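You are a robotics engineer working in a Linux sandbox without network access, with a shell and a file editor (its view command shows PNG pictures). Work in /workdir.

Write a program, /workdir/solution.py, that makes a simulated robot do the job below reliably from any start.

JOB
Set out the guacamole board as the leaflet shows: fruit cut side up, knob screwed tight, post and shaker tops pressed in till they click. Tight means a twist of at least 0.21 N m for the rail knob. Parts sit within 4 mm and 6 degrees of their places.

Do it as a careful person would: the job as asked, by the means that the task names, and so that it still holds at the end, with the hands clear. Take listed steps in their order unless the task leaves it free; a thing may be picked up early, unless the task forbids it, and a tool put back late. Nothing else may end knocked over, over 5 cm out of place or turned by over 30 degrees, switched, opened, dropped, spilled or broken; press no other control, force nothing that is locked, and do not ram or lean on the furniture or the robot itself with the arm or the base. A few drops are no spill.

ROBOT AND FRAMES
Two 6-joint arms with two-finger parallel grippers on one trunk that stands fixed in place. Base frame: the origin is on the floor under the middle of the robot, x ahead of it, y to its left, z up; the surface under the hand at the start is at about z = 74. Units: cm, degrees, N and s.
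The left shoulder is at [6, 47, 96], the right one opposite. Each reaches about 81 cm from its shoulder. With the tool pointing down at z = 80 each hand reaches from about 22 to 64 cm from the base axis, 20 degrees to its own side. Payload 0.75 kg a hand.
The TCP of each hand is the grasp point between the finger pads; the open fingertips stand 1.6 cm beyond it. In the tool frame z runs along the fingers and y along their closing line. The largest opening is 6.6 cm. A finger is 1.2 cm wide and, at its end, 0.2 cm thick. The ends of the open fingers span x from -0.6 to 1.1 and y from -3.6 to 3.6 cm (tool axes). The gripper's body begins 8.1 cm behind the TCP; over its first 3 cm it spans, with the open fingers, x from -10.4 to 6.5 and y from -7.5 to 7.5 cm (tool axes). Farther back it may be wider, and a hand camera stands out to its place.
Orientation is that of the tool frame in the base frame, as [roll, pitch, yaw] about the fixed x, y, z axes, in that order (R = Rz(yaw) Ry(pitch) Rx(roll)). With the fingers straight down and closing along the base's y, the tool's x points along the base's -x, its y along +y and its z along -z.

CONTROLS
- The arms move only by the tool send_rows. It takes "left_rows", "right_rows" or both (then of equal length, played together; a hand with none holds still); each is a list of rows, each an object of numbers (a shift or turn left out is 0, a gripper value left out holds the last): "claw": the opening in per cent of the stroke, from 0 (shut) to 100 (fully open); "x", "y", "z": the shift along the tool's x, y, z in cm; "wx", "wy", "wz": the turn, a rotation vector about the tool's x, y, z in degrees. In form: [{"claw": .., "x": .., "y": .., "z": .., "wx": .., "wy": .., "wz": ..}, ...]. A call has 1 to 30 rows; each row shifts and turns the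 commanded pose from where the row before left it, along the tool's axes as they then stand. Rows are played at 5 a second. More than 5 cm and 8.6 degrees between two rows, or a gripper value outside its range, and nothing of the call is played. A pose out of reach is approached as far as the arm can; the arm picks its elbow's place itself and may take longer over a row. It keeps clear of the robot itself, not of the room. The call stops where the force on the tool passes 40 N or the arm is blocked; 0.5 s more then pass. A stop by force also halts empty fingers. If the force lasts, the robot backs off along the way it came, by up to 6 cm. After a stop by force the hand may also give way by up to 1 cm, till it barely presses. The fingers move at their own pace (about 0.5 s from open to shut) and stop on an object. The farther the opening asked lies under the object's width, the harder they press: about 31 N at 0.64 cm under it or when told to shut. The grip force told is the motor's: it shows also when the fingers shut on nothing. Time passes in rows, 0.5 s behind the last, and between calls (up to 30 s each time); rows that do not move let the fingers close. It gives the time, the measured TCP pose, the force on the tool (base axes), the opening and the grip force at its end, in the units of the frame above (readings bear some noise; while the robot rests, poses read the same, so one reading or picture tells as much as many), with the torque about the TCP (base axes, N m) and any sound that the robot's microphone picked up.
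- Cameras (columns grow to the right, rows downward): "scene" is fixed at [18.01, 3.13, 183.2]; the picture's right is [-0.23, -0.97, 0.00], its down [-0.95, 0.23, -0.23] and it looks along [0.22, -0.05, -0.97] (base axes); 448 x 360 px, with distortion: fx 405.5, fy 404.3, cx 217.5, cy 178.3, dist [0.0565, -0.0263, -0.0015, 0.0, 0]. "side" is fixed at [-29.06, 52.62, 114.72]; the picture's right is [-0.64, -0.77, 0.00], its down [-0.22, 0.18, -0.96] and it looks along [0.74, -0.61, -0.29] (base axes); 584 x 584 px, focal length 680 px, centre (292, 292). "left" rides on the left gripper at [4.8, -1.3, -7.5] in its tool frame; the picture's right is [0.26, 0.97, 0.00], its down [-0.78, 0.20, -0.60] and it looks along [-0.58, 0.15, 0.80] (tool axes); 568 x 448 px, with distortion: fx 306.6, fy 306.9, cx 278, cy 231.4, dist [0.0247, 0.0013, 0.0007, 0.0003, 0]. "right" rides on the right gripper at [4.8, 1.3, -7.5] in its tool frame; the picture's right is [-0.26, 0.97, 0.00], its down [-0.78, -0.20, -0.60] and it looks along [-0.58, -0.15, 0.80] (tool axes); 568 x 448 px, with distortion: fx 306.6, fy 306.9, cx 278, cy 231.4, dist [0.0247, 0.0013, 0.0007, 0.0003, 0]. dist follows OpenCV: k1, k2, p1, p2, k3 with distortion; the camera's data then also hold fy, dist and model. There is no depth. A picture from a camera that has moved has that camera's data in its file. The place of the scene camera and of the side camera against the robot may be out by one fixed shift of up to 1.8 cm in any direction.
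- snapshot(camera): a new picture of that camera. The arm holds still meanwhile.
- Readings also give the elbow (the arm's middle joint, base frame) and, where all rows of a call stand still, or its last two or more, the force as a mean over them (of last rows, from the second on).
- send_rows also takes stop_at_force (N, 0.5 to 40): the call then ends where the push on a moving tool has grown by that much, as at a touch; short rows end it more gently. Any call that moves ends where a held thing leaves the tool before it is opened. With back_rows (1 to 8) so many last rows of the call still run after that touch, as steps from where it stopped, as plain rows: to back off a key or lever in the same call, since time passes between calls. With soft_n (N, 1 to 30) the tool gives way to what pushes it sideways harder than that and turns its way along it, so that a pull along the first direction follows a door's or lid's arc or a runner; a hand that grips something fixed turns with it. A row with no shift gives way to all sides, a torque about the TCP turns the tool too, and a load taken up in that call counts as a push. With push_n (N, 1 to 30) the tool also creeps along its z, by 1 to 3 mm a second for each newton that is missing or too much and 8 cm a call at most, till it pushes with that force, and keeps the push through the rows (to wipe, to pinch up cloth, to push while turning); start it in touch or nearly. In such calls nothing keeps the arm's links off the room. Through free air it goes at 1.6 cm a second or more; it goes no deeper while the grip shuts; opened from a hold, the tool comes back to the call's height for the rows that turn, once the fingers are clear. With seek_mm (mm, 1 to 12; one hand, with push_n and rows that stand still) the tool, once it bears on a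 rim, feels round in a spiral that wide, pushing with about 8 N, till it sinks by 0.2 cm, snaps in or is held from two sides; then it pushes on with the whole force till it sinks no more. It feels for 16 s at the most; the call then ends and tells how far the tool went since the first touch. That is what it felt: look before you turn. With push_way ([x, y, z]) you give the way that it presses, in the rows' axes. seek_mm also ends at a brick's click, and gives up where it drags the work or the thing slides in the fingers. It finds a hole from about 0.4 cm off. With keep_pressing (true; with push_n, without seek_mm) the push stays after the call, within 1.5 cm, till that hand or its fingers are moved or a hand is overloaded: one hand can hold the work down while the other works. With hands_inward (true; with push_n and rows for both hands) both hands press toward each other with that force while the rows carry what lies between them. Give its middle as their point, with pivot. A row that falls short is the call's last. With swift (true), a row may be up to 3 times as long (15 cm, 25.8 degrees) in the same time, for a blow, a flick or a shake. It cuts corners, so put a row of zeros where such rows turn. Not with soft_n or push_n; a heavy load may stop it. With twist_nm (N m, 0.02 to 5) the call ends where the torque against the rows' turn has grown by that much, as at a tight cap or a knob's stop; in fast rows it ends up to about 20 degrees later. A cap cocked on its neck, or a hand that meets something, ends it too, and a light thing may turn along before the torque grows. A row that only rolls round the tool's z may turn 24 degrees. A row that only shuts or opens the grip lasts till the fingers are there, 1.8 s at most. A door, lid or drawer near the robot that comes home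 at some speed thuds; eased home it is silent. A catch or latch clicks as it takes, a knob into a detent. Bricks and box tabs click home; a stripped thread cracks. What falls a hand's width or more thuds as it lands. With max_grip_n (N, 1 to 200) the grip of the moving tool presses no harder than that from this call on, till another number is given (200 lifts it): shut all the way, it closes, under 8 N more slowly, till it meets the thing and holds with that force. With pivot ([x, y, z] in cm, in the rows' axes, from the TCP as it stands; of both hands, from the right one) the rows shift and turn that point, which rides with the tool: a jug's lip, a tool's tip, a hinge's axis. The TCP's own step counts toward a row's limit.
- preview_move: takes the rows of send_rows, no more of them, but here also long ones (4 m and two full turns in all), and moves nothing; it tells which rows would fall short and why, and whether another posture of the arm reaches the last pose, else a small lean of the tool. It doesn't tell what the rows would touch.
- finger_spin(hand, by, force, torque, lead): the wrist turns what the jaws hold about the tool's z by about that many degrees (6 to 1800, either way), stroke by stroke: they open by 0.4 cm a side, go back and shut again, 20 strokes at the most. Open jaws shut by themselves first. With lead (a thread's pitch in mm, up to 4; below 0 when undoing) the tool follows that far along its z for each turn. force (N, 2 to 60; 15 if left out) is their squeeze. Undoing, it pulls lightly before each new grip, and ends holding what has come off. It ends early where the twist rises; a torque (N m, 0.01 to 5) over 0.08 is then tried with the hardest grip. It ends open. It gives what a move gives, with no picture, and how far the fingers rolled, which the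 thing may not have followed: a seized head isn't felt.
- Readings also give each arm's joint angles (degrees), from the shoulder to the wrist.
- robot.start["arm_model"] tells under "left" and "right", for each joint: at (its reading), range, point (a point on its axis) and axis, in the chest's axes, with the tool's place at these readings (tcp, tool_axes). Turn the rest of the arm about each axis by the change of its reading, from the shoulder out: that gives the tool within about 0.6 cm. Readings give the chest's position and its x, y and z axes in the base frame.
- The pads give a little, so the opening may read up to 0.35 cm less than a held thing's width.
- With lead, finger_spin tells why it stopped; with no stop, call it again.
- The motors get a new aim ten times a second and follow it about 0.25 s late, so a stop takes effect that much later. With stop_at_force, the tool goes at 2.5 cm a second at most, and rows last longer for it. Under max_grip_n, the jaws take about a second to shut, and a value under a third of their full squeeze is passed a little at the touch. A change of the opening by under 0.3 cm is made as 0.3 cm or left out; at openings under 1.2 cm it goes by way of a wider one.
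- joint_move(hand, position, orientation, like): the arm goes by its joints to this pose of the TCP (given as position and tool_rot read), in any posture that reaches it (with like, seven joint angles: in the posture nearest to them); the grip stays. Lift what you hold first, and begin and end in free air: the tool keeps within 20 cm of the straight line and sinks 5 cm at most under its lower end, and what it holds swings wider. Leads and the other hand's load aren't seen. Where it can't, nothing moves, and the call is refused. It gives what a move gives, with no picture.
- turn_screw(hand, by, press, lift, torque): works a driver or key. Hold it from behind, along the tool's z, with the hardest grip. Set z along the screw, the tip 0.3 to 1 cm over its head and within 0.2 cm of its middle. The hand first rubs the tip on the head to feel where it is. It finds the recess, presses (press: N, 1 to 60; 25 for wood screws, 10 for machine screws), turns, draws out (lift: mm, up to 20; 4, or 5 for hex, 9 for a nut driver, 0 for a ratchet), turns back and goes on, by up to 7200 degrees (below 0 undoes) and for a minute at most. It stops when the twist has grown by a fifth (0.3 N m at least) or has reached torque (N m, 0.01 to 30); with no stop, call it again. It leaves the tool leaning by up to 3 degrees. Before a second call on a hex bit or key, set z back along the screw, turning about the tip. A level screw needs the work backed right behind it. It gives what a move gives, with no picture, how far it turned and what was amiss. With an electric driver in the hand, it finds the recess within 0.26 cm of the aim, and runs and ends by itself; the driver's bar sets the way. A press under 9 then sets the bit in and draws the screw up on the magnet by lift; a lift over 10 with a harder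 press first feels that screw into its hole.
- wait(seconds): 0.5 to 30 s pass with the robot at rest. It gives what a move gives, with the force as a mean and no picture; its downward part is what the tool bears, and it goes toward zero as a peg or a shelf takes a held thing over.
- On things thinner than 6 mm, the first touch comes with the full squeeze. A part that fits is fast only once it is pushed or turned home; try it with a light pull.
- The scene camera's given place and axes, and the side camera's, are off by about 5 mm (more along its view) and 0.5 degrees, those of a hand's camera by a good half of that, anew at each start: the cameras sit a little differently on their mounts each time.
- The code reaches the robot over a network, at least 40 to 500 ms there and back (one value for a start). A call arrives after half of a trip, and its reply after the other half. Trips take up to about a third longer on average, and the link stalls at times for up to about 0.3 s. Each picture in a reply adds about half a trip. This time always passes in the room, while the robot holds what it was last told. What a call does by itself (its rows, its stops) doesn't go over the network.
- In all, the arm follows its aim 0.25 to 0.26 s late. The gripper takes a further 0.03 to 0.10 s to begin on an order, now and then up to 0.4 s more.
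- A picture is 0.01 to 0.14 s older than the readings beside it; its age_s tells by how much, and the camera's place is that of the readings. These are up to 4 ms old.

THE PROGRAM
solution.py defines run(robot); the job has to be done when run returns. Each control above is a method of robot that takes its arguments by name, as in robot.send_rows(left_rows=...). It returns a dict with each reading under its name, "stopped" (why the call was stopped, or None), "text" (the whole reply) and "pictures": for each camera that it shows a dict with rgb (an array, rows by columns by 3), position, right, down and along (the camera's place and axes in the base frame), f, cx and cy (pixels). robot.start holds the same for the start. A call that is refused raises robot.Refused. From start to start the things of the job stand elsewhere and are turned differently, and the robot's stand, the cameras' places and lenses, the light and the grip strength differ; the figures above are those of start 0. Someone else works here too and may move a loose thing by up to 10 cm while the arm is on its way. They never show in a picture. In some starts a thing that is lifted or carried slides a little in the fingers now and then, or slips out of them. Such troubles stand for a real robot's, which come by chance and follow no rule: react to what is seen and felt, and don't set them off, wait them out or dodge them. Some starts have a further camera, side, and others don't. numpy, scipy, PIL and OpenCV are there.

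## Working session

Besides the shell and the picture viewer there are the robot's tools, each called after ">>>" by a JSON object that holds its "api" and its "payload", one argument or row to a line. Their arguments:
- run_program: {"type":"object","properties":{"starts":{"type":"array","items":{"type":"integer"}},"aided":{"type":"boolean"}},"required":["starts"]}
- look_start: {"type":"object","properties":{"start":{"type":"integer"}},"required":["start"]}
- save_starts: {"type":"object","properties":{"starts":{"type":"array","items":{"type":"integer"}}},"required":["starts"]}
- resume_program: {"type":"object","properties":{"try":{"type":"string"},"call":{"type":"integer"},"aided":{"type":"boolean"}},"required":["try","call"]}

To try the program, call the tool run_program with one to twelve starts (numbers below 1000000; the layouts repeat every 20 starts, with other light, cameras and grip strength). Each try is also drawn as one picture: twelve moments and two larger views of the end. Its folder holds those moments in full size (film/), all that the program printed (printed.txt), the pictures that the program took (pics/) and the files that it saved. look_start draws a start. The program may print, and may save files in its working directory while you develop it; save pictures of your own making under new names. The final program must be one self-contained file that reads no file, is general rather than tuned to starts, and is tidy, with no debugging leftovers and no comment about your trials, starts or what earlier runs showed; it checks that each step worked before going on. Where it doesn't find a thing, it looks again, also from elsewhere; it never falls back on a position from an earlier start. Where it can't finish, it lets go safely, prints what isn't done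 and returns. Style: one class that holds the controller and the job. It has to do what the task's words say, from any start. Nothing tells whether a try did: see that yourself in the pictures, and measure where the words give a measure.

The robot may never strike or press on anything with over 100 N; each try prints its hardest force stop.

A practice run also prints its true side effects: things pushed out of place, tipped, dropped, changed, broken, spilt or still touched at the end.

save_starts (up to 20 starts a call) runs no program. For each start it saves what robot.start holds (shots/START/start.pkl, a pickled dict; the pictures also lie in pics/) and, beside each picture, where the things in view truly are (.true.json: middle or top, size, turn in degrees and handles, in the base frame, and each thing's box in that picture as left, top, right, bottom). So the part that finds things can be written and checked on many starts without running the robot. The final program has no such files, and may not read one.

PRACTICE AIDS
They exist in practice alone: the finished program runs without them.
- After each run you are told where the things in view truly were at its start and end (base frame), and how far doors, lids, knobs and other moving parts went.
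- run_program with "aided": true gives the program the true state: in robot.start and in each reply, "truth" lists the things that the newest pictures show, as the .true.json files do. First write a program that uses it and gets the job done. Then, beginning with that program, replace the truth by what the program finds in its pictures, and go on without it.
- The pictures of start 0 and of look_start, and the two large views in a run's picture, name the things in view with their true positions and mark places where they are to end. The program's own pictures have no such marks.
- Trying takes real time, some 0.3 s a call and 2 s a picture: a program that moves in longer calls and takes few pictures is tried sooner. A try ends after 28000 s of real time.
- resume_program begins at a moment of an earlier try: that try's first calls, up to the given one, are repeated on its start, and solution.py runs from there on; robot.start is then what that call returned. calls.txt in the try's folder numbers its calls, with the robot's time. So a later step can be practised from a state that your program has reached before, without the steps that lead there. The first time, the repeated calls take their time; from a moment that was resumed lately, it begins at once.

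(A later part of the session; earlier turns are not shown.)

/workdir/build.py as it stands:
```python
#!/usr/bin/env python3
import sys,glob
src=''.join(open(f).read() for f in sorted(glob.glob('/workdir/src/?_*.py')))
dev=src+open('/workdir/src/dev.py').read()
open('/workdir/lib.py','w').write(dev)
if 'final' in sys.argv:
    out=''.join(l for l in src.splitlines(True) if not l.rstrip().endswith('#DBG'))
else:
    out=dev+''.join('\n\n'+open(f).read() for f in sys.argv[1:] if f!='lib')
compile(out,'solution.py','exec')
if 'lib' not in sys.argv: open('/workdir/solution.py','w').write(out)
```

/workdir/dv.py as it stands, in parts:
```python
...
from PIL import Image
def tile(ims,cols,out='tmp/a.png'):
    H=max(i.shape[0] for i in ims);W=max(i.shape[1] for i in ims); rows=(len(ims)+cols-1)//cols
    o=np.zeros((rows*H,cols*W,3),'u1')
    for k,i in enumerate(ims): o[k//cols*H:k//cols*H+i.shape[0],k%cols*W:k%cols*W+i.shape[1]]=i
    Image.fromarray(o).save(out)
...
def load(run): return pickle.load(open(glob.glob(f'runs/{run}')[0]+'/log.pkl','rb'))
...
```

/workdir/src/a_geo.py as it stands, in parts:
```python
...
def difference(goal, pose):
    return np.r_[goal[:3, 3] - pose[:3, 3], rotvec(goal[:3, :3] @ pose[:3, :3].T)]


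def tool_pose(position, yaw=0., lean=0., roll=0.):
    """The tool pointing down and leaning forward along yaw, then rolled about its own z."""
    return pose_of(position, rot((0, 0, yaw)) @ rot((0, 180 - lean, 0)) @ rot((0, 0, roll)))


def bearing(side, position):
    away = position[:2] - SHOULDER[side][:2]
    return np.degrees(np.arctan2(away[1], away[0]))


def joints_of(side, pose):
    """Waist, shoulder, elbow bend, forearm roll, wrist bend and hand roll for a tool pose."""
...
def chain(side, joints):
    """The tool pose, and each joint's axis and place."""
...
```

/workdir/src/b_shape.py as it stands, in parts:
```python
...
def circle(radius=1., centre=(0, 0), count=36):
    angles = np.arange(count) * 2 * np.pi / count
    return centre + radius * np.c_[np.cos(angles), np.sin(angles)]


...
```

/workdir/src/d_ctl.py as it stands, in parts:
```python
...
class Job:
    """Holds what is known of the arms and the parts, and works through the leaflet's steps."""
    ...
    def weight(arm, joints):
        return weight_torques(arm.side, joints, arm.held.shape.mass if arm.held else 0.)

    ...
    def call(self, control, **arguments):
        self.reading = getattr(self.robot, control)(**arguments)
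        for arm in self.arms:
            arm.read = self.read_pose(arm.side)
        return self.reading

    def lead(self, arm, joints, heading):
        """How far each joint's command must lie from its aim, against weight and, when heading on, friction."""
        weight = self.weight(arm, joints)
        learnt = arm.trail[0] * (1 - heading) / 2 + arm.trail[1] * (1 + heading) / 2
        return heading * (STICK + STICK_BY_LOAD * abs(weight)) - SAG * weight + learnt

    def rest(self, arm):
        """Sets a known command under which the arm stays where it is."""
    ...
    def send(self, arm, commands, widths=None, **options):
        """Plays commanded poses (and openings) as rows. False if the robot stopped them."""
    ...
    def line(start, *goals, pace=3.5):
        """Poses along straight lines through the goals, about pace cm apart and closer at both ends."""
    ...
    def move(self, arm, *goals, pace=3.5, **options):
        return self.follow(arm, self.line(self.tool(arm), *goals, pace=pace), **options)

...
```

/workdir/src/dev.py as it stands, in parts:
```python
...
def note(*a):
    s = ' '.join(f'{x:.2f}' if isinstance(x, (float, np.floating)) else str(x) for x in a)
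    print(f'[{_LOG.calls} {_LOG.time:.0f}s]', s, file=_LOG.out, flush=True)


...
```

>>> {"api": "run_program", "payload": {
  "starts": [0,1,2,3],
  "aided": true
}}

```text
start 0: the program ran to its end; ended at 108 s after 98 calls; force stops 0; side effects: none; picture: runs/006_start0/film.png
truly, at the start (base frame, cm): guacamole board middle [49.4, -8.3, 75.2], turned -92.0 degrees; cup rail middle [30.2, -8.5, 74.6], turned -90.0 degrees; onion cup middle [54.7, -35.2, 77.1], turned -90.0 degrees; tomato cup middle [45.8, 17.9, 77.1], turned -90.0 degrees; cilantro cup middle [38.2, 18.0, 77.1], turned -90.0 degrees; chili cup middle [57.0, -44.7, 77.1], turned -139.0 degrees; stone mortar middle [56.2, 31.0, 77.3], turned -145.0 degrees; stone pestle middle [47.2, -47.2, 78.0], turned -90.0 degrees; halved avocado middle [39.1, 27.9, 75.9], turned 90.0 degrees; halved lime middle [37.8, -33.3, 75.8], turned 3.0 degrees; halved avocado middle [31.7, 28.0, 75.9], turned 90.0 degrees; halved lime middle [33.8, -44.6, 75.8], turned -90.0 degrees; salt pot middle [48.6, -33.4, 76.6], turned 65.0 degrees; pepper pot middle [49.3, -40.2, 76.6], turned 6.0 degrees; rail post middle [62.0, 14.9, 76.9], turned 73.0 degrees; rail knob middle [29.6, 19.8, 76.3], turned -124.0 degrees
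truly, at the end (base frame, cm): guacamole board middle [49.4, -8.3, 75.2], turned -92.0 degrees; cup rail middle [30.2, -8.5, 74.6], turned -90.0 degrees; onion cup middle [54.7, -35.2, 77.1], turned -90.0 degrees; tomato cup middle [45.8, 17.9, 77.1], turned -90.0 degrees; cilantro cup middle [38.2, 18.0, 77.1], turned -90.0 degrees; chili cup middle [57.0, -44.7, 77.1], turned -139.0 degrees; stone mortar middle [56.2, 31.0, 77.3], turned -145.0 degrees; stone pestle middle [47.2, -47.2, 78.0], turned -90.0 degrees; halved avocado middle [39.1, 27.9, 75.9], turned 90.0 degrees; halved lime middle [37.8, -33.3, 75.8], turned 3.0 degrees; halved avocado middle [31.7, 28.0, 75.9], turned 90.0 degrees; halved lime middle [33.8, -44.6, 75.8], turned -90.0 degrees; salt pot middle [48.6, -33.4, 76.6], turned 65.0 degrees; pepper pot middle [49.3, -40.2, 76.6], turned 6.0 degrees; rail post middle [62.0, 14.9, 76.9], turned 73.0 degrees; rail knob middle [29.6, 19.8, 76.3], turned -124.0 degrees

start 1: the program ran to its end; ended at 105 s after 103 calls; force stops 0; side effects: none; picture: runs/006_start1/film.png
truly, at the start (base frame, cm): guacamole board middle [42.9, -4.0, 75.2], turned -86.0 degrees; cup rail middle [24.6, -5.0, 74.6], turned -90.0 degrees; onion cup middle [49.7, -30.2, 77.1], turned -90.0 degrees; tomato cup middle [42.7, 23.5, 77.1], turned -96.0 degrees; cilantro cup middle [34.6, 25.4, 77.1], turned -91.0 degrees; chili cup middle [62.0, -31.3, 76.6], turned -15.0 degrees; stone mortar middle [47.5, 39.2, 77.4], turned 116.0 degrees; stone pestle middle [42.2, -42.2, 78.0], turned -90.0 degrees; halved avocado middle [35.6, 35.3, 75.9], turned 89.0 degrees; halved lime middle [28.8, -30.8, 75.8], turned -90.0 degrees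; halved avocado middle [28.2, 35.5, 75.9], turned 89.0 degrees; halved lime middle [28.5, -43.7, 75.8], turned 78.0 degrees; salt pot middle [42.4, -29.4, 76.6], turned -90.0 degrees; pepper pot middle [42.4, -35.8, 76.6], turned -90.0 degrees; rail post middle [51.3, 28.3, 77.4], turned 131.0 degrees; rail knob middle [26.4, 24.4, 76.3], turned 114.0 degrees
truly, at the end (base frame, cm): guacamole board middle [42.9, -4.0, 75.2], turned -86.0 degrees; cup rail middle [24.6, -5.0, 74.6], turned -90.0 degrees; onion cup middle [49.7, -30.2, 77.1], turned -90.0 degrees; tomato cup middle [42.7, 23.5, 77.1], turned -96.0 degrees; cilantro cup middle [34.6, 25.4, 77.1], turned -91.0 degrees; chili cup middle [62.0, -31.3, 76.6], turned -15.0 degrees; stone mortar middle [47.5, 39.2, 77.4], turned 116.0 degrees; stone pestle middle [42.2, -42.2, 78.0], turned -90.0 degrees; halved avocado middle [35.6, 35.3, 75.9], turned 89.0 degrees; halved lime middle [28.8, -30.8, 75.8], turned -90.0 degrees; halved avocado middle [28.2, 35.5, 75.9], turned 89.0 degrees; halved lime middle [28.5, -43.7, 75.8], turned 78.0 degrees; salt pot middle [42.4, -29.4, 76.6], turned -90.0 degrees; pepper pot middle [42.4, -35.8, 76.6], turned -90.0 degrees; rail post middle [51.3, 28.3, 77.4], turned 131.0 degrees; rail knob middle [26.4, 24.4, 76.3], turned 114.0 degrees

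start 2: the program ran to its end; ended at 151 s after 107 calls; force stops 0; side effects: none; picture: runs/006_start2/film.png
truly, at the start (base frame, cm): guacamole board middle [54.5, -4.1, 75.2], turned -89.0 degrees; cup rail middle [35.4, -5.2, 74.6], turned -99.0 degrees; onion cup middle [58.9, -30.4, 77.1], turned -92.0 degrees; tomato cup middle [52.4, 23.0, 77.1], turned -70.0 degrees; cilantro cup middle [45.1, 23.8, 77.1], turned -86.0 degrees; chili cup middle [73.2, -31.6, 76.6], turned 10.0 degrees; stone mortar middle [63.5, 38.7, 77.3], turned 92.0 degrees; stone pestle middle [51.1, -42.2, 78.0], turned -92.0 degrees; halved avocado middle [45.1, 33.8, 75.9], turned 94.0 degrees; halved lime middle [38.0, -30.4, 75.8], turned -92.0 degrees; halved avocado middle [37.8, 33.2, 75.9], turned 94.0 degrees; halved lime middle [34.8, -40.8, 75.9], turned 160.0 degrees; salt pot middle [51.7, -34.5, 76.6], turned -137.0 degrees; pepper pot middle [44.3, -36.8, 76.6], turned 132.0 degrees; rail post middle [60.4, 22.2, 77.4], turned 32.0 degrees; rail knob middle [35.7, 20.4, 76.3], turned -117.0 degrees
truly, at the end (base frame, cm): guacamole board middle [54.5, -4.1, 75.2], turned -89.0 degrees; cup rail middle [35.4, -5.2, 74.6], turned -99.0 degrees; onion cup middle [58.9, -30.4, 77.1], turned -92.0 degrees; tomato cup middle [52.4, 23.0, 77.1], turned -70.0 degrees; cilantro cup middle [45.1, 23.8, 77.1], turned -86.0 degrees; chili cup middle [73.2, -31.6, 76.6], turned 10.0 degrees; stone mortar middle [63.5, 38.7, 77.3], turned 92.0 degrees; stone pestle middle [51.1, -42.2, 78.0], turned -92.0 degrees; halved avocado middle [45.1, 33.8, 75.9], turned 94.0 degrees; halved lime middle [38.0, -30.4, 75.8], turned -92.0 degrees;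 halved avocado middle [37.8, 33.2, 75.9], turned 94.0 degrees; halved lime middle [34.8, -40.8, 75.9], turned 160.0 degrees; salt pot middle [51.7, -34.5, 76.6], turned -137.0 degrees; pepper pot middle [44.3, -36.8, 76.6], turned 132.0 degrees; rail post middle [60.4, 22.2, 77.4], turned 32.0 degrees; rail knob middle [35.7, 20.4, 76.3], turned -117.0 degrees

start 3: the program ran to its end; ended at 111 s after 102 calls; force stops 0; side effects: none; picture: runs/006_start3/film.png
truly, at the start (base frame, cm): guacamole board middle [48.1, -4.8, 75.2], turned -89.0 degrees; cup rail middle [30.8, -4.9, 74.6], turned -90.0 degrees; onion cup middle [65.5, -39.6, 76.6], turned 0.0 degrees; tomato cup middle [47.4, 22.8, 77.1], turned -88.0 degrees; cilantro cup middle [39.8, 22.5, 77.1], turned -88.0 degrees; chili cup middle [65.1, -31.1, 76.6], turned -157.0 degrees; stone mortar middle [51.2, 32.6, 77.4], turned -88.0 degrees; stone pestle middle [47.2, -42.2, 78.0], turned -90.0 degrees; halved avocado middle [40.2, 32.5, 75.9], turned 92.0 degrees; halved lime middle [33.8, -30.8, 75.8], turned -90.0 degrees; halved avocado middle [32.8, 32.2, 75.9], turned 92.0 degrees; halved lime middle [31.6, -38.5, 75.8], turned -2.0 degrees; salt pot middle [47.4, -29.4, 76.6], turned -90.0 degrees; pepper pot middle [47.4, -35.8, 76.6], turned -90.0 degrees; rail post middle [63.1, 29.4, 75.2], turned -102.0 degrees; rail knob middle [31.4, 23.0, 76.3], turned 165.0 degrees
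truly, at the end (base frame, cm): guacamole board middle [48.1, -4.8, 75.2], turned -89.0 degrees; cup rail middle [30.8, -4.9, 74.6], turned -90.0 degrees; onion cup middle [65.5, -39.6, 76.6], turned 0.0 degrees; tomato cup middle [47.4, 22.8, 77.1], turned -88.0 degrees; cilantro cup middle [39.8, 22.5, 77.1], turned -88.0 degrees; chili cup middle [65.1, -31.1, 76.6], turned -157.0 degrees; stone mortar middle [51.2, 32.6, 77.4], turned -88.0 degrees; stone pestle middle [47.2, -42.2, 78.0], turned -90.0 degrees; halved avocado middle [40.2, 32.5, 75.9], turned 92.0 degrees; halved lime middle [33.8, -30.8, 75.8], turned -90.0 degrees; halved avocado middle [32.8, 32.2, 75.9], turned 92.0 degrees; halved lime middle [31.6, -38.5, 75.8], turned -2.0 degrees; salt pot middle [47.4, -29.4, 76.6], turned -90.0 degrees; pepper pot middle [47.4, -35.8, 76.6], turned -90.0 degrees; rail post middle [63.1, 29.4, 75.2], turned -102.0 degrees; rail knob middle [31.4, 23.0, 76.3], turned 165.0 degrees
```

```bash
cd /workdir && cat runs/006_start0/out.txt | cut -c1-170 | head -150
```

```text
[0 0s] /workdir/runs/006_start0 True 2
[0 0s] mount left 0.93 [ 0.19  0.05 -0.42]
[2 3s] mount right 0.98 [-0.28 -0.    0.51]
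[5 7s] board 0.87 1.00 [50.47 -9.47 75.85] -1.70
[6 11s] miss [ 0.12  0.06 -0.13  0.05 -0.13 -0.2 ]
[7 11s]    innov [ 1.   -1.03  0.3  -0.52  2.11  2.02]
[7 11s]   view left True q 0.91 seen 0.74 sup 534.25 True
[8 14s] miss [ 0.07 -0.05 -0.23  0.4   0.39 -0.18]
[9 14s]    innov [-0.15  0.14 -0.03 -0.06 -0.06 -0.01]
[9 14s]   view left True q 0.90 seen 0.84 sup 619.72 True
[10 17s] miss [ 0.05 -0.05  0.06  0.08 -0.19 -0.05]
[11 17s]   view left False q 0.77 seen 0.05 sup 35.60 False
[12 20s] miss [ 0.05 -0.15 -0.06 -0.16  0.38 -0.12]
[13 20s]   view left False q 0.49 seen 0.00 sup 1.96 False
[14 22s] miss [ 0.08  0.07 -0.06  0.09 -0.05 -0.09]
[15 22s]   view left False q 0.65 seen 0.02 sup 11.76 False
[16 24s] miss [ 0.04  0.15 -0.26  0.08 -0.03 -0.  ]
[17 24s]    innov [ 0.07  0.08  0.01  0.14 -0.05  0.02]
[17 24s]   view left True q 0.89 seen 0.09 sup 66.20 False
[18 26s] miss [-0.12 -0.02  0.07 -0.1  -0.21  0.31]
[19 26s]    innov [ 0.06 -0.03 -0.06 -0.01 -0.15 -0.11]
[19 26s]   view left True q 0.93 seen 0.23 sup 162.72 False
[20 29s]    settle [ 0.01  0.05  0.   -0.02 -0.04  0.15]
[21 29s]    innov [-0.08 -0.12 -0.13 -0.13 -0.2  -0.14]
[21 29s]   view left True q 0.95 seen 0.20 sup 143.35 False
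[21 29s] miss [ 0.01  0.11  0.15  0.01 -0.05  0.03]
[22 30s]    settle [ 0.01  0.24 -0.42  0.62  0.51  0.21]
[23 31s]    settle [-0.03 -0.02  0.09 -0.17  0.01 -0.32]
[24 31s]    innov [-0.02 -0.02 -0.01 -0.18 -0.24 -0.11]
[24 31s]   view left True q 0.93 seen 0.18 sup 124.45 False
[24 31s] miss [-0.13 -0.03  0.13 -0.19  0.06 -0.41]
[25 32s]    settle [-0.06  0.26 -0.3   0.04  0.19  0.05]
[26 33s]    settle [-0.15  0.01 -0.32  0.46  0.48 -0.02]
[27 34s]    settle [ 0.15  0.15  0.16  0.02 -0.1  -0.16]
[28 35s]    settle [ 0.08  0.09 -0.37  0.04 -0.1   0.06]
[30 36s]    innov [-0.02 -0.01  0.01 -0.11 -0.23 -0.08]
[30 36s]   view left True q 0.92 seen 0.17 sup 119.98 False
[30 36s] miss [-0.1  -0.26  0.3  -0.27  0.39  0.14]
[31 37s]    settle [-0.05  0.08 -0.93  0.51  0.48 -0.08]
[32 38s]    settle [ 0.19  0.03 -0.2   0.18 -0.2   0.01]
[33 39s]    settle [ 0.18 -0.06  0.53 -0.83  0.05  0.47]
[34 40s]    settle [-0.68  0.15 -0.87  1.17  0.5  -0.42]
[36 41s]    innov [ 0.   -0.01 -0.   -0.06 -0.1  -0.03]
[36 41s]   view left True q 0.94 seen 0.19 sup 137.55 False
[36 41s] miss [-0.41  0.26 -0.68  0.51  0.75 -0.07]
[37 44s]    settle [ 0.1   0.05 -0.19  0.44  0.15 -0.42]
[38 45s]    settle [ 0.18 -0.11  0.18 -0.33 -0.46  0.21]
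[39 46s]    settle [-0.24  0.13 -0.57  0.52  0.56  0.02]
[40 46s]    settle [ 0.24  0.06  0.43 -0.14 -0.42 -0.48]
[42 47s]    innov [-0.03 -0.02 -0.04 -0.03  0.05  0.04]
[42 47s]   view left True q 0.90 seen 0.63 sup 450.24 False
[42 47s] miss [-0.11  0.08 -0.23  0.08  0.49  0.14]
[43 49s]    settle [ 0.07 -0.25  0.29 -0.33 -0.31  0.37]
[44 50s]    settle [-0.2   0.14 -0.42  0.42  0.51  0.2 ]
[45 51s]    settle [ 0.21 -0.06  0.05  0.07 -0.36 -0.36]
[46 52s]    settle [ 0.05 -0.16  0.26 -0.66 -0.07  0.17]
[48 52s]    innov [-0.02  0.01 -0.02 -0.03 -0.02  0.03]
[48 52s]   view left True q 0.89 seen 0.61 sup 429.41 False
[48 52s] miss [-0.21  0.06 -0.3   0.27  0.27  0.19]
[50 59s] miss [-0.02 -0.19 -0.05 -0.4   0.15 -0.  ]
[51 59s]    innov [-0.36 -0.34  0.45  2.1   2.56 -0.02]
[51 59s]   view right True q 0.89 seen 0.78 sup 554.40 True
[52 61s] miss [ 0.06  0.11  0.05 -0.14 -0.17  0.37]
[53 61s]    innov [-0.11 -0.24  0.02  0.07  0.05 -0.08]
[53 61s]   view right True q 0.87 seen 0.87 sup 616.73 True
[54 65s] miss [-0.05  0.24 -0.01  0.37 -0.07 -0.09]
[55 65s]    innov [ 0.01 -0.09 -0.   -0.3  -0.11  0.17]
[55 65s]   view right True q 0.74 seen 0.09 sup 57.66 False
[56 67s] miss [-0.16 -0.11 -0.05 -0.    0.35 -0.07]
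[57 67s]   view right False q 0.63 seen 0.01 sup 6.27 False
[58 69s] miss [-0.1   0.04 -0.11 -0.04  0.05 -0.11]
[59 69s]    innov [-0.01 -0.06 -0.05 -0.27  0.08 -0.11]
[59 69s]   view right True q 0.81 seen 0.07 sup 45.32 False
[60 71s] miss [-0.13 -0.01 -0.14 -0.2   0.24 -0.08]
[61 71s]    innov [-0.02  0.26 -0.09 -0.12  0.12  0.2 ]
[61 71s]   view right True q 0.94 seen 0.13 sup 94.91 False
[62 73s] miss [ 0.13 -0.09  0.01 -0.06 -0.09  0.08]
[63 73s]    innov [-0.05  0.07 -0.06  0.05  0.01  0.02]
[63 73s]   view right True q 0.95 seen 0.31 sup 225.32 False
[64 76s]    settle [-0.07  0.05 -0.09  0.19  0.2  -0.11]
[65 77s]    settle [-0.09  0.02  0.07 -0.04  0.03  0.21]
[66 78s]    settle [-0.14  0.03 -0.4  -0.21  0.41  0.09]
[67 79s]    settle [ 0.06  0.07  0.24  0.02 -0.15 -0.05]
[69 80s]    innov [-0.05  0.19 -0.11  0.17 -0.01 -0.02]
[69 80s]   view right True q 0.95 seen 0.24 sup 175.53 False
[69 80s] miss [-0.05 -0.25 -0.37 -0.36  0.1  -0.01]
[70 81s]    settle [ 0.05  0.17  0.19  0.06 -0.44  0.04]
[71 82s]    settle [-0.46 -0.4  -0.91 -0.87  0.63 -0.01]
[72 83s]    settle [-0.04 -0.15  0.06 -0.47 -0.18 -0.04]
[73 84s]    settle [-0.01 -0.23 -0.49 -0.57  0.23 -0.09]
[75 85s]    innov [-0.02  0.02 -0.03  0.11 -0.14 -0.08]
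[75 85s]   view right True q 0.92 seen 0.21 sup 147.66 False
[75 85s] miss [ 0.23  0.15  0.47  0.57 -0.82 -0.17]
[76 86s]    settle [-0.11 -0.2  -0.2  -0.36  0.18 -0.02]
[77 87s]    settle [ 0.03  0.07  0.09  0.15 -0.32  0.  ]
[78 88s]    settle [ 0.04 -0.04  0.04  0.11  0.02 -0.13]
[79 88s]    innov [-0.04  0.04 -0.04  0.07 -0.14 -0.04]
[79 88s]   view right True q 0.92 seen 0.22 sup 154.43 False
[79 88s] miss [ 0.08 -0.15  0.05  0.11  0.02 -0.25]
[80 89s]    settle [-0.07 -0.19 -0.49 -1.31 -0.22  1.17]
[81 90s]    settle [ 0.24  0.08  0.49  0.35 -0.65  0.08]
[82 91s]    settle [-0.26 -0.15 -0.64 -0.06  0.52  0.04]
[83 92s]    settle [ 0.1   0.15  0.12 -0.08  0.15  0.2 ]
[85 93s]    innov [ 0.   -0.01 -0.01  0.08 -0.1  -0.02]
[85 93s]   view right True q 0.92 seen 0.23 sup 157.72 False
[85 93s] miss [ 0.01 -0.    0.05  0.08 -0.34  0.02]
[86 96s]    settle [ 0.24  0.01 -0.11 -0.57  0.01  0.61]
[87 97s]    settle [ 0.19  0.12  0.13  0.47 -0.28 -0.65]
[88 98s]    settle [-0.12 -0.25 -0.01 -0.4  -0.1   0.31]
[89 99s]    settle [-0.14 -0.04 -0.34 -0.18  0.56  0.18]
[91 100s]    innov [ 0.02 -0.04  0.01  0.12  0.17  0.03]
[91 100s]   view right True q 0.91 seen 0.67 sup 483.89 False
[91 100s] miss [ 0.28  0.17  0.32  0.43 -0.89  0.13]
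[92 101s]    settle [-0.08  0.12 -0.2   0.14  0.03  0.42]
[93 102s]    settle [ 0.15 -0.14  0.03 -0.44 -0.12 -0.11]
[94 103s]    settle [ 0.05  0.17  0.14  0.16 -0.44  0.35]
[95 104s]    settle [-0.28 -0.1  -0.38 -0.28  0.6   0.14]
[97 105s]    innov [ 0.02 -0.01  0.02  0.12  0.15  0.04]
[97 105s]   view right True q 0.90 seen 0.64 sup 456.45 False
[97 105s] miss [ 0.27 -0.01  0.26  0.29 -0.76 -0.71]
[98 108s] [49.38 -8.02 -2.02]
[98 108s] [ 0.79 -0.26  0.09 -1.96  0.9  -0.72  0.01 -0.03 -0.02 -0.02  0.03  0.19 -0.03 -0.02 -0.03  0.02  0.04 -0.29 -0.01]
[98 108s] [-0.78  0.46 -0.41  3.45  0.22 -2.25 -0.02  0.03  0.   -0.02  0.04 -0.27  0.34  0.04 -0.02 -0.02  0.06 -0.21 -0.02]
[98 108s] [[-0.07  0.27  0.3   0.08  0.1  -0.01]
 [ 0.06  0.03 -0.38  0.08 -0.04  0.08]] [[-0.01  0.07  0.13  0.03 -0.03 -0.32]
 [ 0.13  0.09 -0.18  0.13 -0.09  0.13]]
[98 108s] real 148.73 cpu 4.25
```

```bash
cd /workdir && cat dv.py && cat > cal/m1.py <<'E'
import sys; sys.path.insert(0,'/workdir')
from dv import *
import glob,pickle
M=[]
for f in sorted(glob.glob('runs/006_start*/log.pkl')):
    for m in pickle.load(open(f,'rb'))['moves']:
        m['f']=f[10:16]; M.append(m)
W,H=600,330
im=np.full((H*3,W*2,3),255,np.uint8)
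cols={}
pal=[(255,0,0),(0,0,255),(0,160,0),(0,0,0),(255,0,255),(0,180,180),(200,150,0),(130,130,130)]
for j in range(6):
    ox,oy=(j%2)*W,(j//2)*H
    lo,hi=((-1,1),(-3.5,1),(-2.5,1),(-1,1),(-1,1),(-1,1))[j]
    Y=lambda v:int(oy+H-(v-lo)/(hi-lo)*H)
    X=lambda v:int(ox+W/2+np.arcsinh(v/.3)/6*W/2)
    cv2.rectangle(im,(ox,oy),(ox+W,oy+H),(0,0,0))
    for v in np.arange(lo,hi,.5): cv2.line(im,(ox,Y(v)),(ox+W,Y(v)),(220,220,220)); cv2.putText(im,str(v),(ox,Y(v)),0,.35,(0,0,0))
    for v in (-10,-1,-.3,0,.3,1,10): cv2.line(im,(X(v),oy),(X(v),oy+H),(220,220,220)); cv2.putText(im,str(v),(X(v),oy+12),0,.35,(0,0,0))
    for m in M:
        c=cols.setdefault((m['f'],m['side']),pal[len(cols)%8])
        cv2.circle(im,(X(m['run'][j]),Y(m['err'][j])),2,c,-1)
cv2.imwrite('tmp/a.png',im)
E
python cal/m1.py
```

```text
import sys,pickle,glob; sys.path.insert(0,'/workdir')
from lib import *
import lib
from PIL import Image
def tile(ims,cols,out='tmp/a.png'):
    H=max(i.shape[0] for i in ims);W=max(i.shape[1] for i in ims); rows=(len(ims)+cols-1)//cols
    o=np.zeros((rows*H,cols*W,3),'u1')
    for k,i in enumerate(ims): o[k//cols*H:k//cols*H+i.shape[0],k%cols*W:k%cols*W+i.shape[1]]=i
    Image.fromarray(o).save(out)
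def base(v,sc=1,gamma=.7): return cv2.resize((255*(np.clip(v.rgb,0,255)/255.)**gamma).astype('u1'),None,fx=sc,fy=sc,interpolation=cv2.INTER_CUBIC if sc>=1 else cv2.INTER_AREA)
def dots(im,uv,sc=1,col=(0,255,255)):
    for p in uv:
        x,y=np.round((np.clip(p,-99,9999)+0.5)*sc-0.5).astype(int)
        if 0<=x<im.shape[1] and 0<=y<im.shape[0]: im[y:y+(2 if sc>2 else 1),x:x+(2 if sc>2 else 1)]=col
    return im
def label(im,t,flip=True):
    im=np.ascontiguousarray(im[::-1,::-1] if flip else im); cv2.putText(im,str(t),(3,13),0,.45,(255,255,0)); return im
def load(run): return pickle.load(open(glob.glob(f'runs/{run}')[0]+'/log.pkl','rb'))
def view_of(e):
    v=make_view({**e['picture'],'rgb':cv2.imdecode(e['picture']['png'],1)})
    if e['mount'] is not None:
        v.pose=e['mount']
        for f in finger_cuts(e['width']):
            for c in range(len(f)-1): blot(v.free,v,f[c:c+2].reshape(-1,3),4)
    v.pose=e['pose']; v.e=e; v.side=e['side']; v.anchored=e['anchored']; return v
```

View /workdir/tmp/a.png

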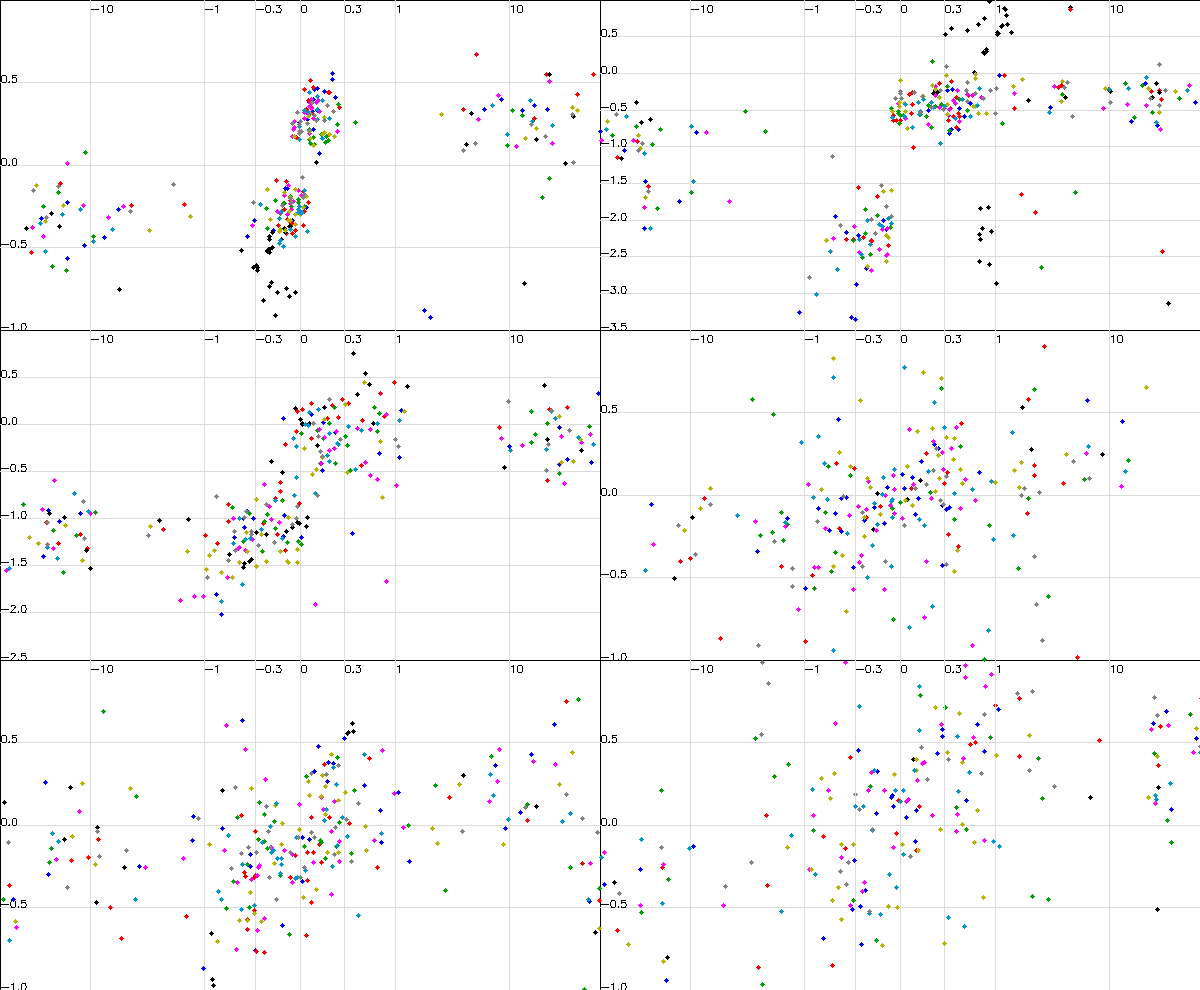

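```bash
cd /workdir && cp exp.py exp_survey.py && cat > exp.py <<'E'
def _main(robot):
    j=Job(robot); a=j.right; j.rest(a)
    p=np.array([50,-12,88.]); g=tool_pose(p,bearing('right',p),25); j.move(a,g)
    q0=joints_of('right',a.read); c0=q0+j.lead(a,q0,np.zeros(6)); sc=np.array([.6,1.5,1.2,.8,.8,.8]); L=[]
    def go(tag,*ds):
        j.send(a,[chain('right',c0+d*sc)[0] for d in ds]); L.append((tag,ds[-1]*sc,joints_of('right',a.read)-q0,j.reading['time']))
    for d in np.r_[np.arange(0,1.5,.1),np.arange(1.5,-1.5,-.1),np.arange(-1.5,1.55,.1)]: go('tri',d)
    last=1.5
    for n in (1,1,2,2,4,4,8,8):
        go('step%d'%n,*np.linspace(last,-last,n+1)[1:]); last=-last; go('wait',last)
    for d in (-1,1,-1,1): go('ease',d*.6,d*.85,d*.95,d)
    for d in (-1,1,-1,1): go('jump',d)
    for c in (0,.2,.1,0,-.1,.3):
        go('dither',*[c+(-1)**k*m for k,m in enumerate(np.linspace(1.5,.5,12))],c)
    _pk.dump(L,open('j.pkl','wb')); note(j.weight(a,q0), c0-q0)
E
./build.py exp.py
```

```text
(no output)
```

>>> {"api": "run_program", "payload": {
  "starts": [0],
  "aided": true
}}

```text
start 0: the program ran to its end; ended at 127 s after 108 calls; force stops 0; side effects: none; picture: runs/007_start0/film.png
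truly, at the start (base frame, cm): guacamole board middle [49.4, -8.3, 75.2], turned -92.0 degrees; cup rail middle [30.2, -8.5, 74.6], turned -90.0 degrees; onion cup middle [54.7, -35.2, 77.1], turned -90.0 degrees; tomato cup middle [45.8, 17.9, 77.1], turned -90.0 degrees; cilantro cup middle [38.2, 18.0, 77.1], turned -90.0 degrees; chili cup middle [57.0, -44.7, 77.1], turned -139.0 degrees; stone mortar middle [56.2, 31.0, 77.3], turned -145.0 degrees; stone pestle middle [47.2, -47.2, 78.0], turned -90.0 degrees; halved avocado middle [39.1, 27.9, 75.9], turned 90.0 degrees; halved lime middle [37.8, -33.3, 75.8], turned 3.0 degrees; halved avocado middle [31.7, 28.0, 75.9], turned 90.0 degrees; halved lime middle [33.8, -44.6, 75.8], turned -90.0 degrees; salt pot middle [48.6, -33.4, 76.6], turned 65.0 degrees; pepper pot middle [49.3, -40.2, 76.6], turned 6.0 degrees; rail post middle [62.0, 14.9, 76.9], turned 73.0 degrees; rail knob middle [29.6, 19.8, 76.3], turned -124.0 degrees
truly, at the end (base frame, cm): guacamole board middle [49.4, -8.3, 75.2], turned -92.0 degrees; cup rail middle [30.2, -8.5, 74.6], turned -90.0 degrees; onion cup middle [54.7, -35.2, 77.1], turned -90.0 degrees; tomato cup middle [45.8, 17.9, 77.1], turned -90.0 degrees; cilantro cup middle [38.2, 18.0, 77.1], turned -90.0 degrees; chili cup middle [57.0, -44.7, 77.1], turned -139.0 degrees; stone mortar middle [56.2, 31.0, 77.3], turned -145.0 degrees; stone pestle middle [47.2, -47.2, 78.0], turned -90.0 degrees; halved avocado middle [39.1, 27.9, 75.9], turned 90.0 degrees; halved lime middle [37.8, -33.3, 75.8], turned 3.0 degrees; halved avocado middle [31.7, 28.0, 75.9], turned 90.0 degrees; halved lime middle [33.8, -44.6, 75.8], turned -90.0 degrees; salt pot middle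 [48.6, -33.4, 76.6], turned 65.0 degrees; pepper pot middle [49.3, -40.2, 76.6], turned 6.0 degrees; rail post middle [62.0, 14.9, 76.9], turned 73.0 degrees; rail knob middle [29.6, 19.8, 76.3], turned -124.0 degrees
```

```bash
cd /workdir && cat > cal/m2.py <<'E'
import sys; sys.path.insert(0,'/workdir')
from dv import *
L=pickle.load(open(sorted(glob.glob('runs/*/j.pkl'))[-1],'rb'))
W,H=400,400
im=np.full((H*2,W*3,3),255,np.uint8)
for j in range(6):
    ox,oy=(j%3)*W,(j//3)*H; R=[1,2.4,2,1.3,1.3,1.3][j]
    P=lambda c,m:(int(ox+W/2+c/R*W/2),int(oy+H/2-m/R*H/2))
    cv2.rectangle(im,(ox,oy),(ox+W,oy+H),(0,0,0))
    for v in np.arange(-2,2.1,.5):
        if abs(v)<R: cv2.line(im,P(v,-R),P(v,R),(220,220,220)); cv2.line(im,P(-R,v),P(R,v),(220,220,220))
    T=[l for l in L if l[0]=='tri']
    for a,b in zip(T,T[1:]): cv2.line(im,P(a[1][j],a[2][j]),P(b[1][j],b[2][j]),(255,0,0)); cv2.circle(im,P(b[1][j],b[2][j]),2,(0,0,0),-1)
cv2.imwrite('tmp/a.png',im)
for l in L:
    if l[0]!='tri': print(l[0],l[1][0]/.6,l[1]-l[2],l[3])
E
python cal/m2.py; tail -3 runs/007*/out.txt
```

```text
step1 -1.5 [-0.33 -0.8   0.08  0.04 -0.51 -0.34] 70.7
wait -1.5 [-0.33 -0.82  0.39 -0.05 -0.49 -0.19] 71.6
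step1 1.5 [-0.03  0.73  1.11  0.43 -0.05 -0.21] 72.6
wait 1.5 [-0.04  0.62  1.19  0.23 -0.42 -0.27] 73.5
step2 -1.5 [-0.1  -0.14 -1.35  0.2   0.18 -0.27] 74.5
wait -1.5 [-0.06 -0.11 -0.99  0.07  0.19 -0.06] 75.4
step2 1.5 [ 0.2   1.23  0.48  0.03 -0.03  0.48] 76.5
wait 1.5 [ 0.17  1.15  0.42  0.1  -0.08  0.31] 77.3
step4 -1.5 [-0.17 -0.44 -0.88 -0.3   0.1   0.14] 78.8
wait -1.5 [-0.13 -0.4  -0.81 -0.42  0.09  0.35] 79.6
step4 1.5 [ 0.09  0.74  0.74  0.45  0.21 -0.02] 81.1
wait 1.5 [0.13 0.71 0.7  0.27 0.17 0.15] 82.0
step8 -1.5 [-0.27 -0.74  0.09  0.31 -0.47 -0.5 ] 84.4
wait -1.5 [-0.25 -0.62  0.17  0.28 -0.27 -0.47] 85.3
step8 1.5 [ 0.25  1.3  -0.14  0.05  0.52  0.43] 87.6
wait 1.5 [ 0.18  1.25 -0.13  0.23  0.46  0.23] 88.4
ease -1.0 [-0.17 -0.62 -0.26  0.03 -0.32 -0.34] 90.1
ease 1.0 [ 0.08  0.93  0.37  0.19  0.11 -0.14] 91.5
ease -1.0 [-0.39 -0.38 -0.33  0.53 -0.58 -0.56] 93.2
ease 1.0 [ 0.02  1.    0.1   0.3  -0.28 -0.2 ] 94.7
jump -1.0 [-0.44 -0.29 -0.92  0.32 -0.18 -0.71] 95.7
jump 1.0 [-0.13  1.31 -0.03  0.68  0.13 -0.34] 96.9
jump -1.0 [-0.09 -0.52 -0.73 -0.02 -0.14 -0.24] 97.9
jump 1.0 [0.08 0.97 0.28 0.34 0.36 0.21] 99.0
dither 0.0 [-0.16  0.34 -0.16  0.58  0.32 -0.58] 103.6
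dither 0.2 [ 0.03  0.42 -0.4  -0.12  0.08  0.11] 108.3
dither 0.1 [-0.14  0.21  0.24  0.34 -0.39 -0.49] 113.0
dither 0.0 [ 0.07  0.77 -0.73  0.07  0.06  0.28] 117.7
dither -0.1 [-0.   -0.01  0.95  0.13 -0.49 -0.1 ] 122.3
dither 0.3 [ 0.    0.47  0.16  0.02 -0.08  0.06] 127.2
[108 127s] [ 0.    7.96  3.83 -0.    0.42  0.  ] [ 0.02 -1.48 -0.57 -0.05 -0.04  0.02]
[108 127s] real 112.68 cpu 0.66
```

View /workdir/tmp/a.png

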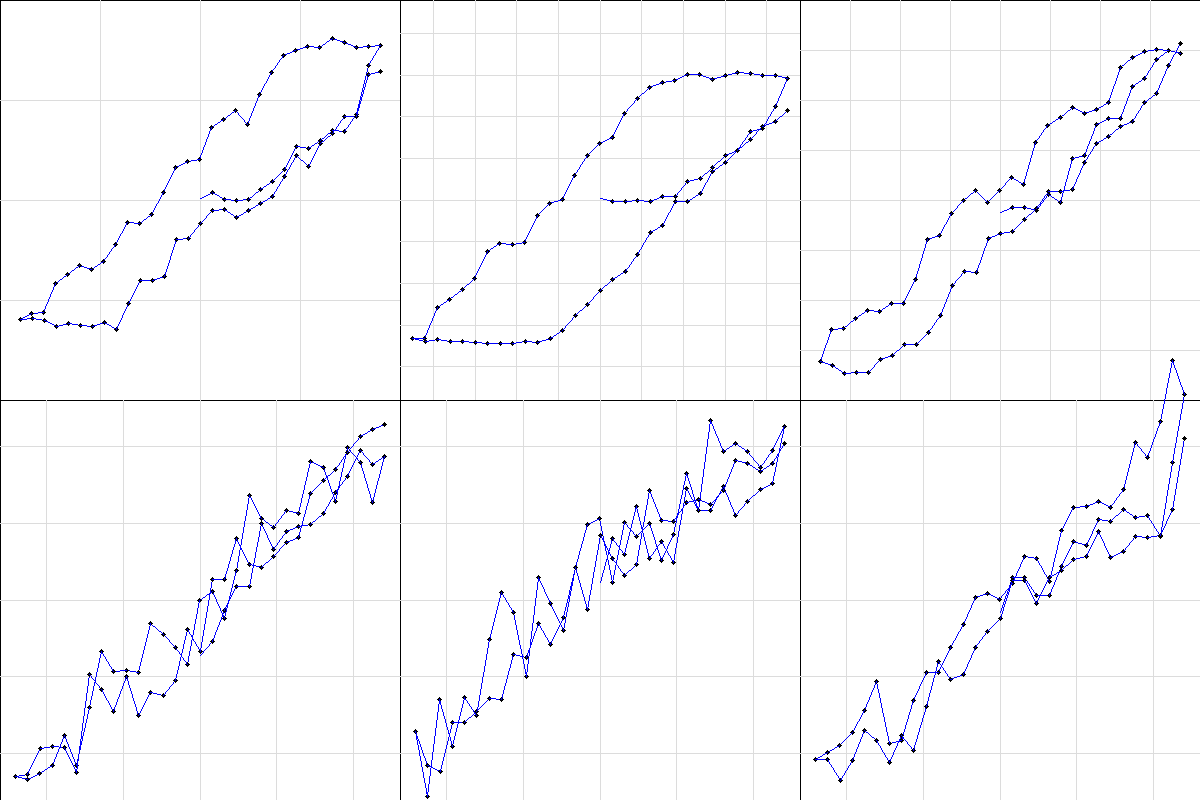

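```bash
cd /workdir && cat > exp.py <<'E'
def _main(robot):
    j=Job(robot); a=j.right; j.rest(a)
    p=np.array([50,-12,88.]); g=tool_pose(p,bearing('right',p),25); j.move(a,g)
    r0=a.read.copy(); J0=np.array(j.reading['right_joint angles'])
    def show(tag): note(tag,difference(a.read,r0),np.array(j.reading['right_joint angles'])-J0,np.array(j.reading['right_contact_force']))
    for k in range(5): j.call('wait',seconds=.5); show('wait')
    for k in range(10): j.call('send_rows',right_rows=[{}]); show('zero')
    for k in range(3): j.call('wait',seconds=.5); show('wait')
    for k in range(5): j.call('send_rows',right_rows=[{}]*6); show('zero6')
    for k in range(10): j.call('send_rows',right_rows=[{'y':.01}]); show('tiny')
    for k in range(3): j.call('wait',seconds=.5); show('wait')
    for k in range(6): j.call('send_rows',right_rows=[{'y':.01}]*6); show('tiny6')
    for k in range(6): j.call('send_rows',right_rows=[{'y':.01}]+[{}]*3); show('tiny+0')
    for k in range(4): j.call('send_rows',left_rows=[{'y':.01}]); show('other')
E
./build.py exp.py
```

```text
(no output)
```

>>> {"api": "run_program", "payload": {
  "starts": [0],
  "aided": true
}}

```text
start 0: the program ran to its end; ended at 66 s after 54 calls; force stops 0; side effects: none; picture: runs/008_start0/film.png
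truly, at the start (base frame, cm): guacamole board middle [49.4, -8.3, 75.2], turned -92.0 degrees; cup rail middle [30.2, -8.5, 74.6], turned -90.0 degrees; onion cup middle [54.7, -35.2, 77.1], turned -90.0 degrees; tomato cup middle [45.8, 17.9, 77.1], turned -90.0 degrees; cilantro cup middle [38.2, 18.0, 77.1], turned -90.0 degrees; chili cup middle [57.0, -44.7, 77.1], turned -139.0 degrees; stone mortar middle [56.2, 31.0, 77.3], turned -145.0 degrees; stone pestle middle [47.2, -47.2, 78.0], turned -90.0 degrees; halved avocado middle [39.1, 27.9, 75.9], turned 90.0 degrees; halved lime middle [37.8, -33.3, 75.8], turned 3.0 degrees; halved avocado middle [31.7, 28.0, 75.9], turned 90.0 degrees; halved lime middle [33.8, -44.6, 75.8], turned -90.0 degrees; salt pot middle [48.6, -33.4, 76.6], turned 65.0 degrees; pepper pot middle [49.3, -40.2, 76.6], turned 6.0 degrees; rail post middle [62.0, 14.9, 76.9], turned 73.0 degrees; rail knob middle [29.6, 19.8, 76.3], turned -124.0 degrees
truly, at the end (base frame, cm): guacamole board middle [49.4, -8.3, 75.2], turned -92.0 degrees; cup rail middle [30.2, -8.5, 74.6], turned -90.0 degrees; onion cup middle [54.7, -35.2, 77.1], turned -90.0 degrees; tomato cup middle [45.8, 17.9, 77.1], turned -90.0 degrees; cilantro cup middle [38.2, 18.0, 77.1], turned -90.0 degrees; chili cup middle [57.0, -44.7, 77.1], turned -139.0 degrees; stone mortar middle [56.2, 31.0, 77.3], turned -145.0 degrees; stone pestle middle [47.2, -47.2, 78.0], turned -90.0 degrees; halved avocado middle [39.1, 27.9, 75.9], turned 90.0 degrees; halved lime middle [37.8, -33.3, 75.8], turned 3.0 degrees; halved avocado middle [31.7, 28.0, 75.9], turned 90.0 degrees; halved lime middle [33.8, -44.6, 75.8], turned -90.0 degrees; salt pot middle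 [48.6, -33.4, 76.6], turned 65.0 degrees; pepper pot middle [49.3, -40.2, 76.6], turned 6.0 degrees; rail post middle [62.0, 14.9, 76.9], turned 73.0 degrees; rail knob middle [29.6, 19.8, 76.3], turned -124.0 degrees
```

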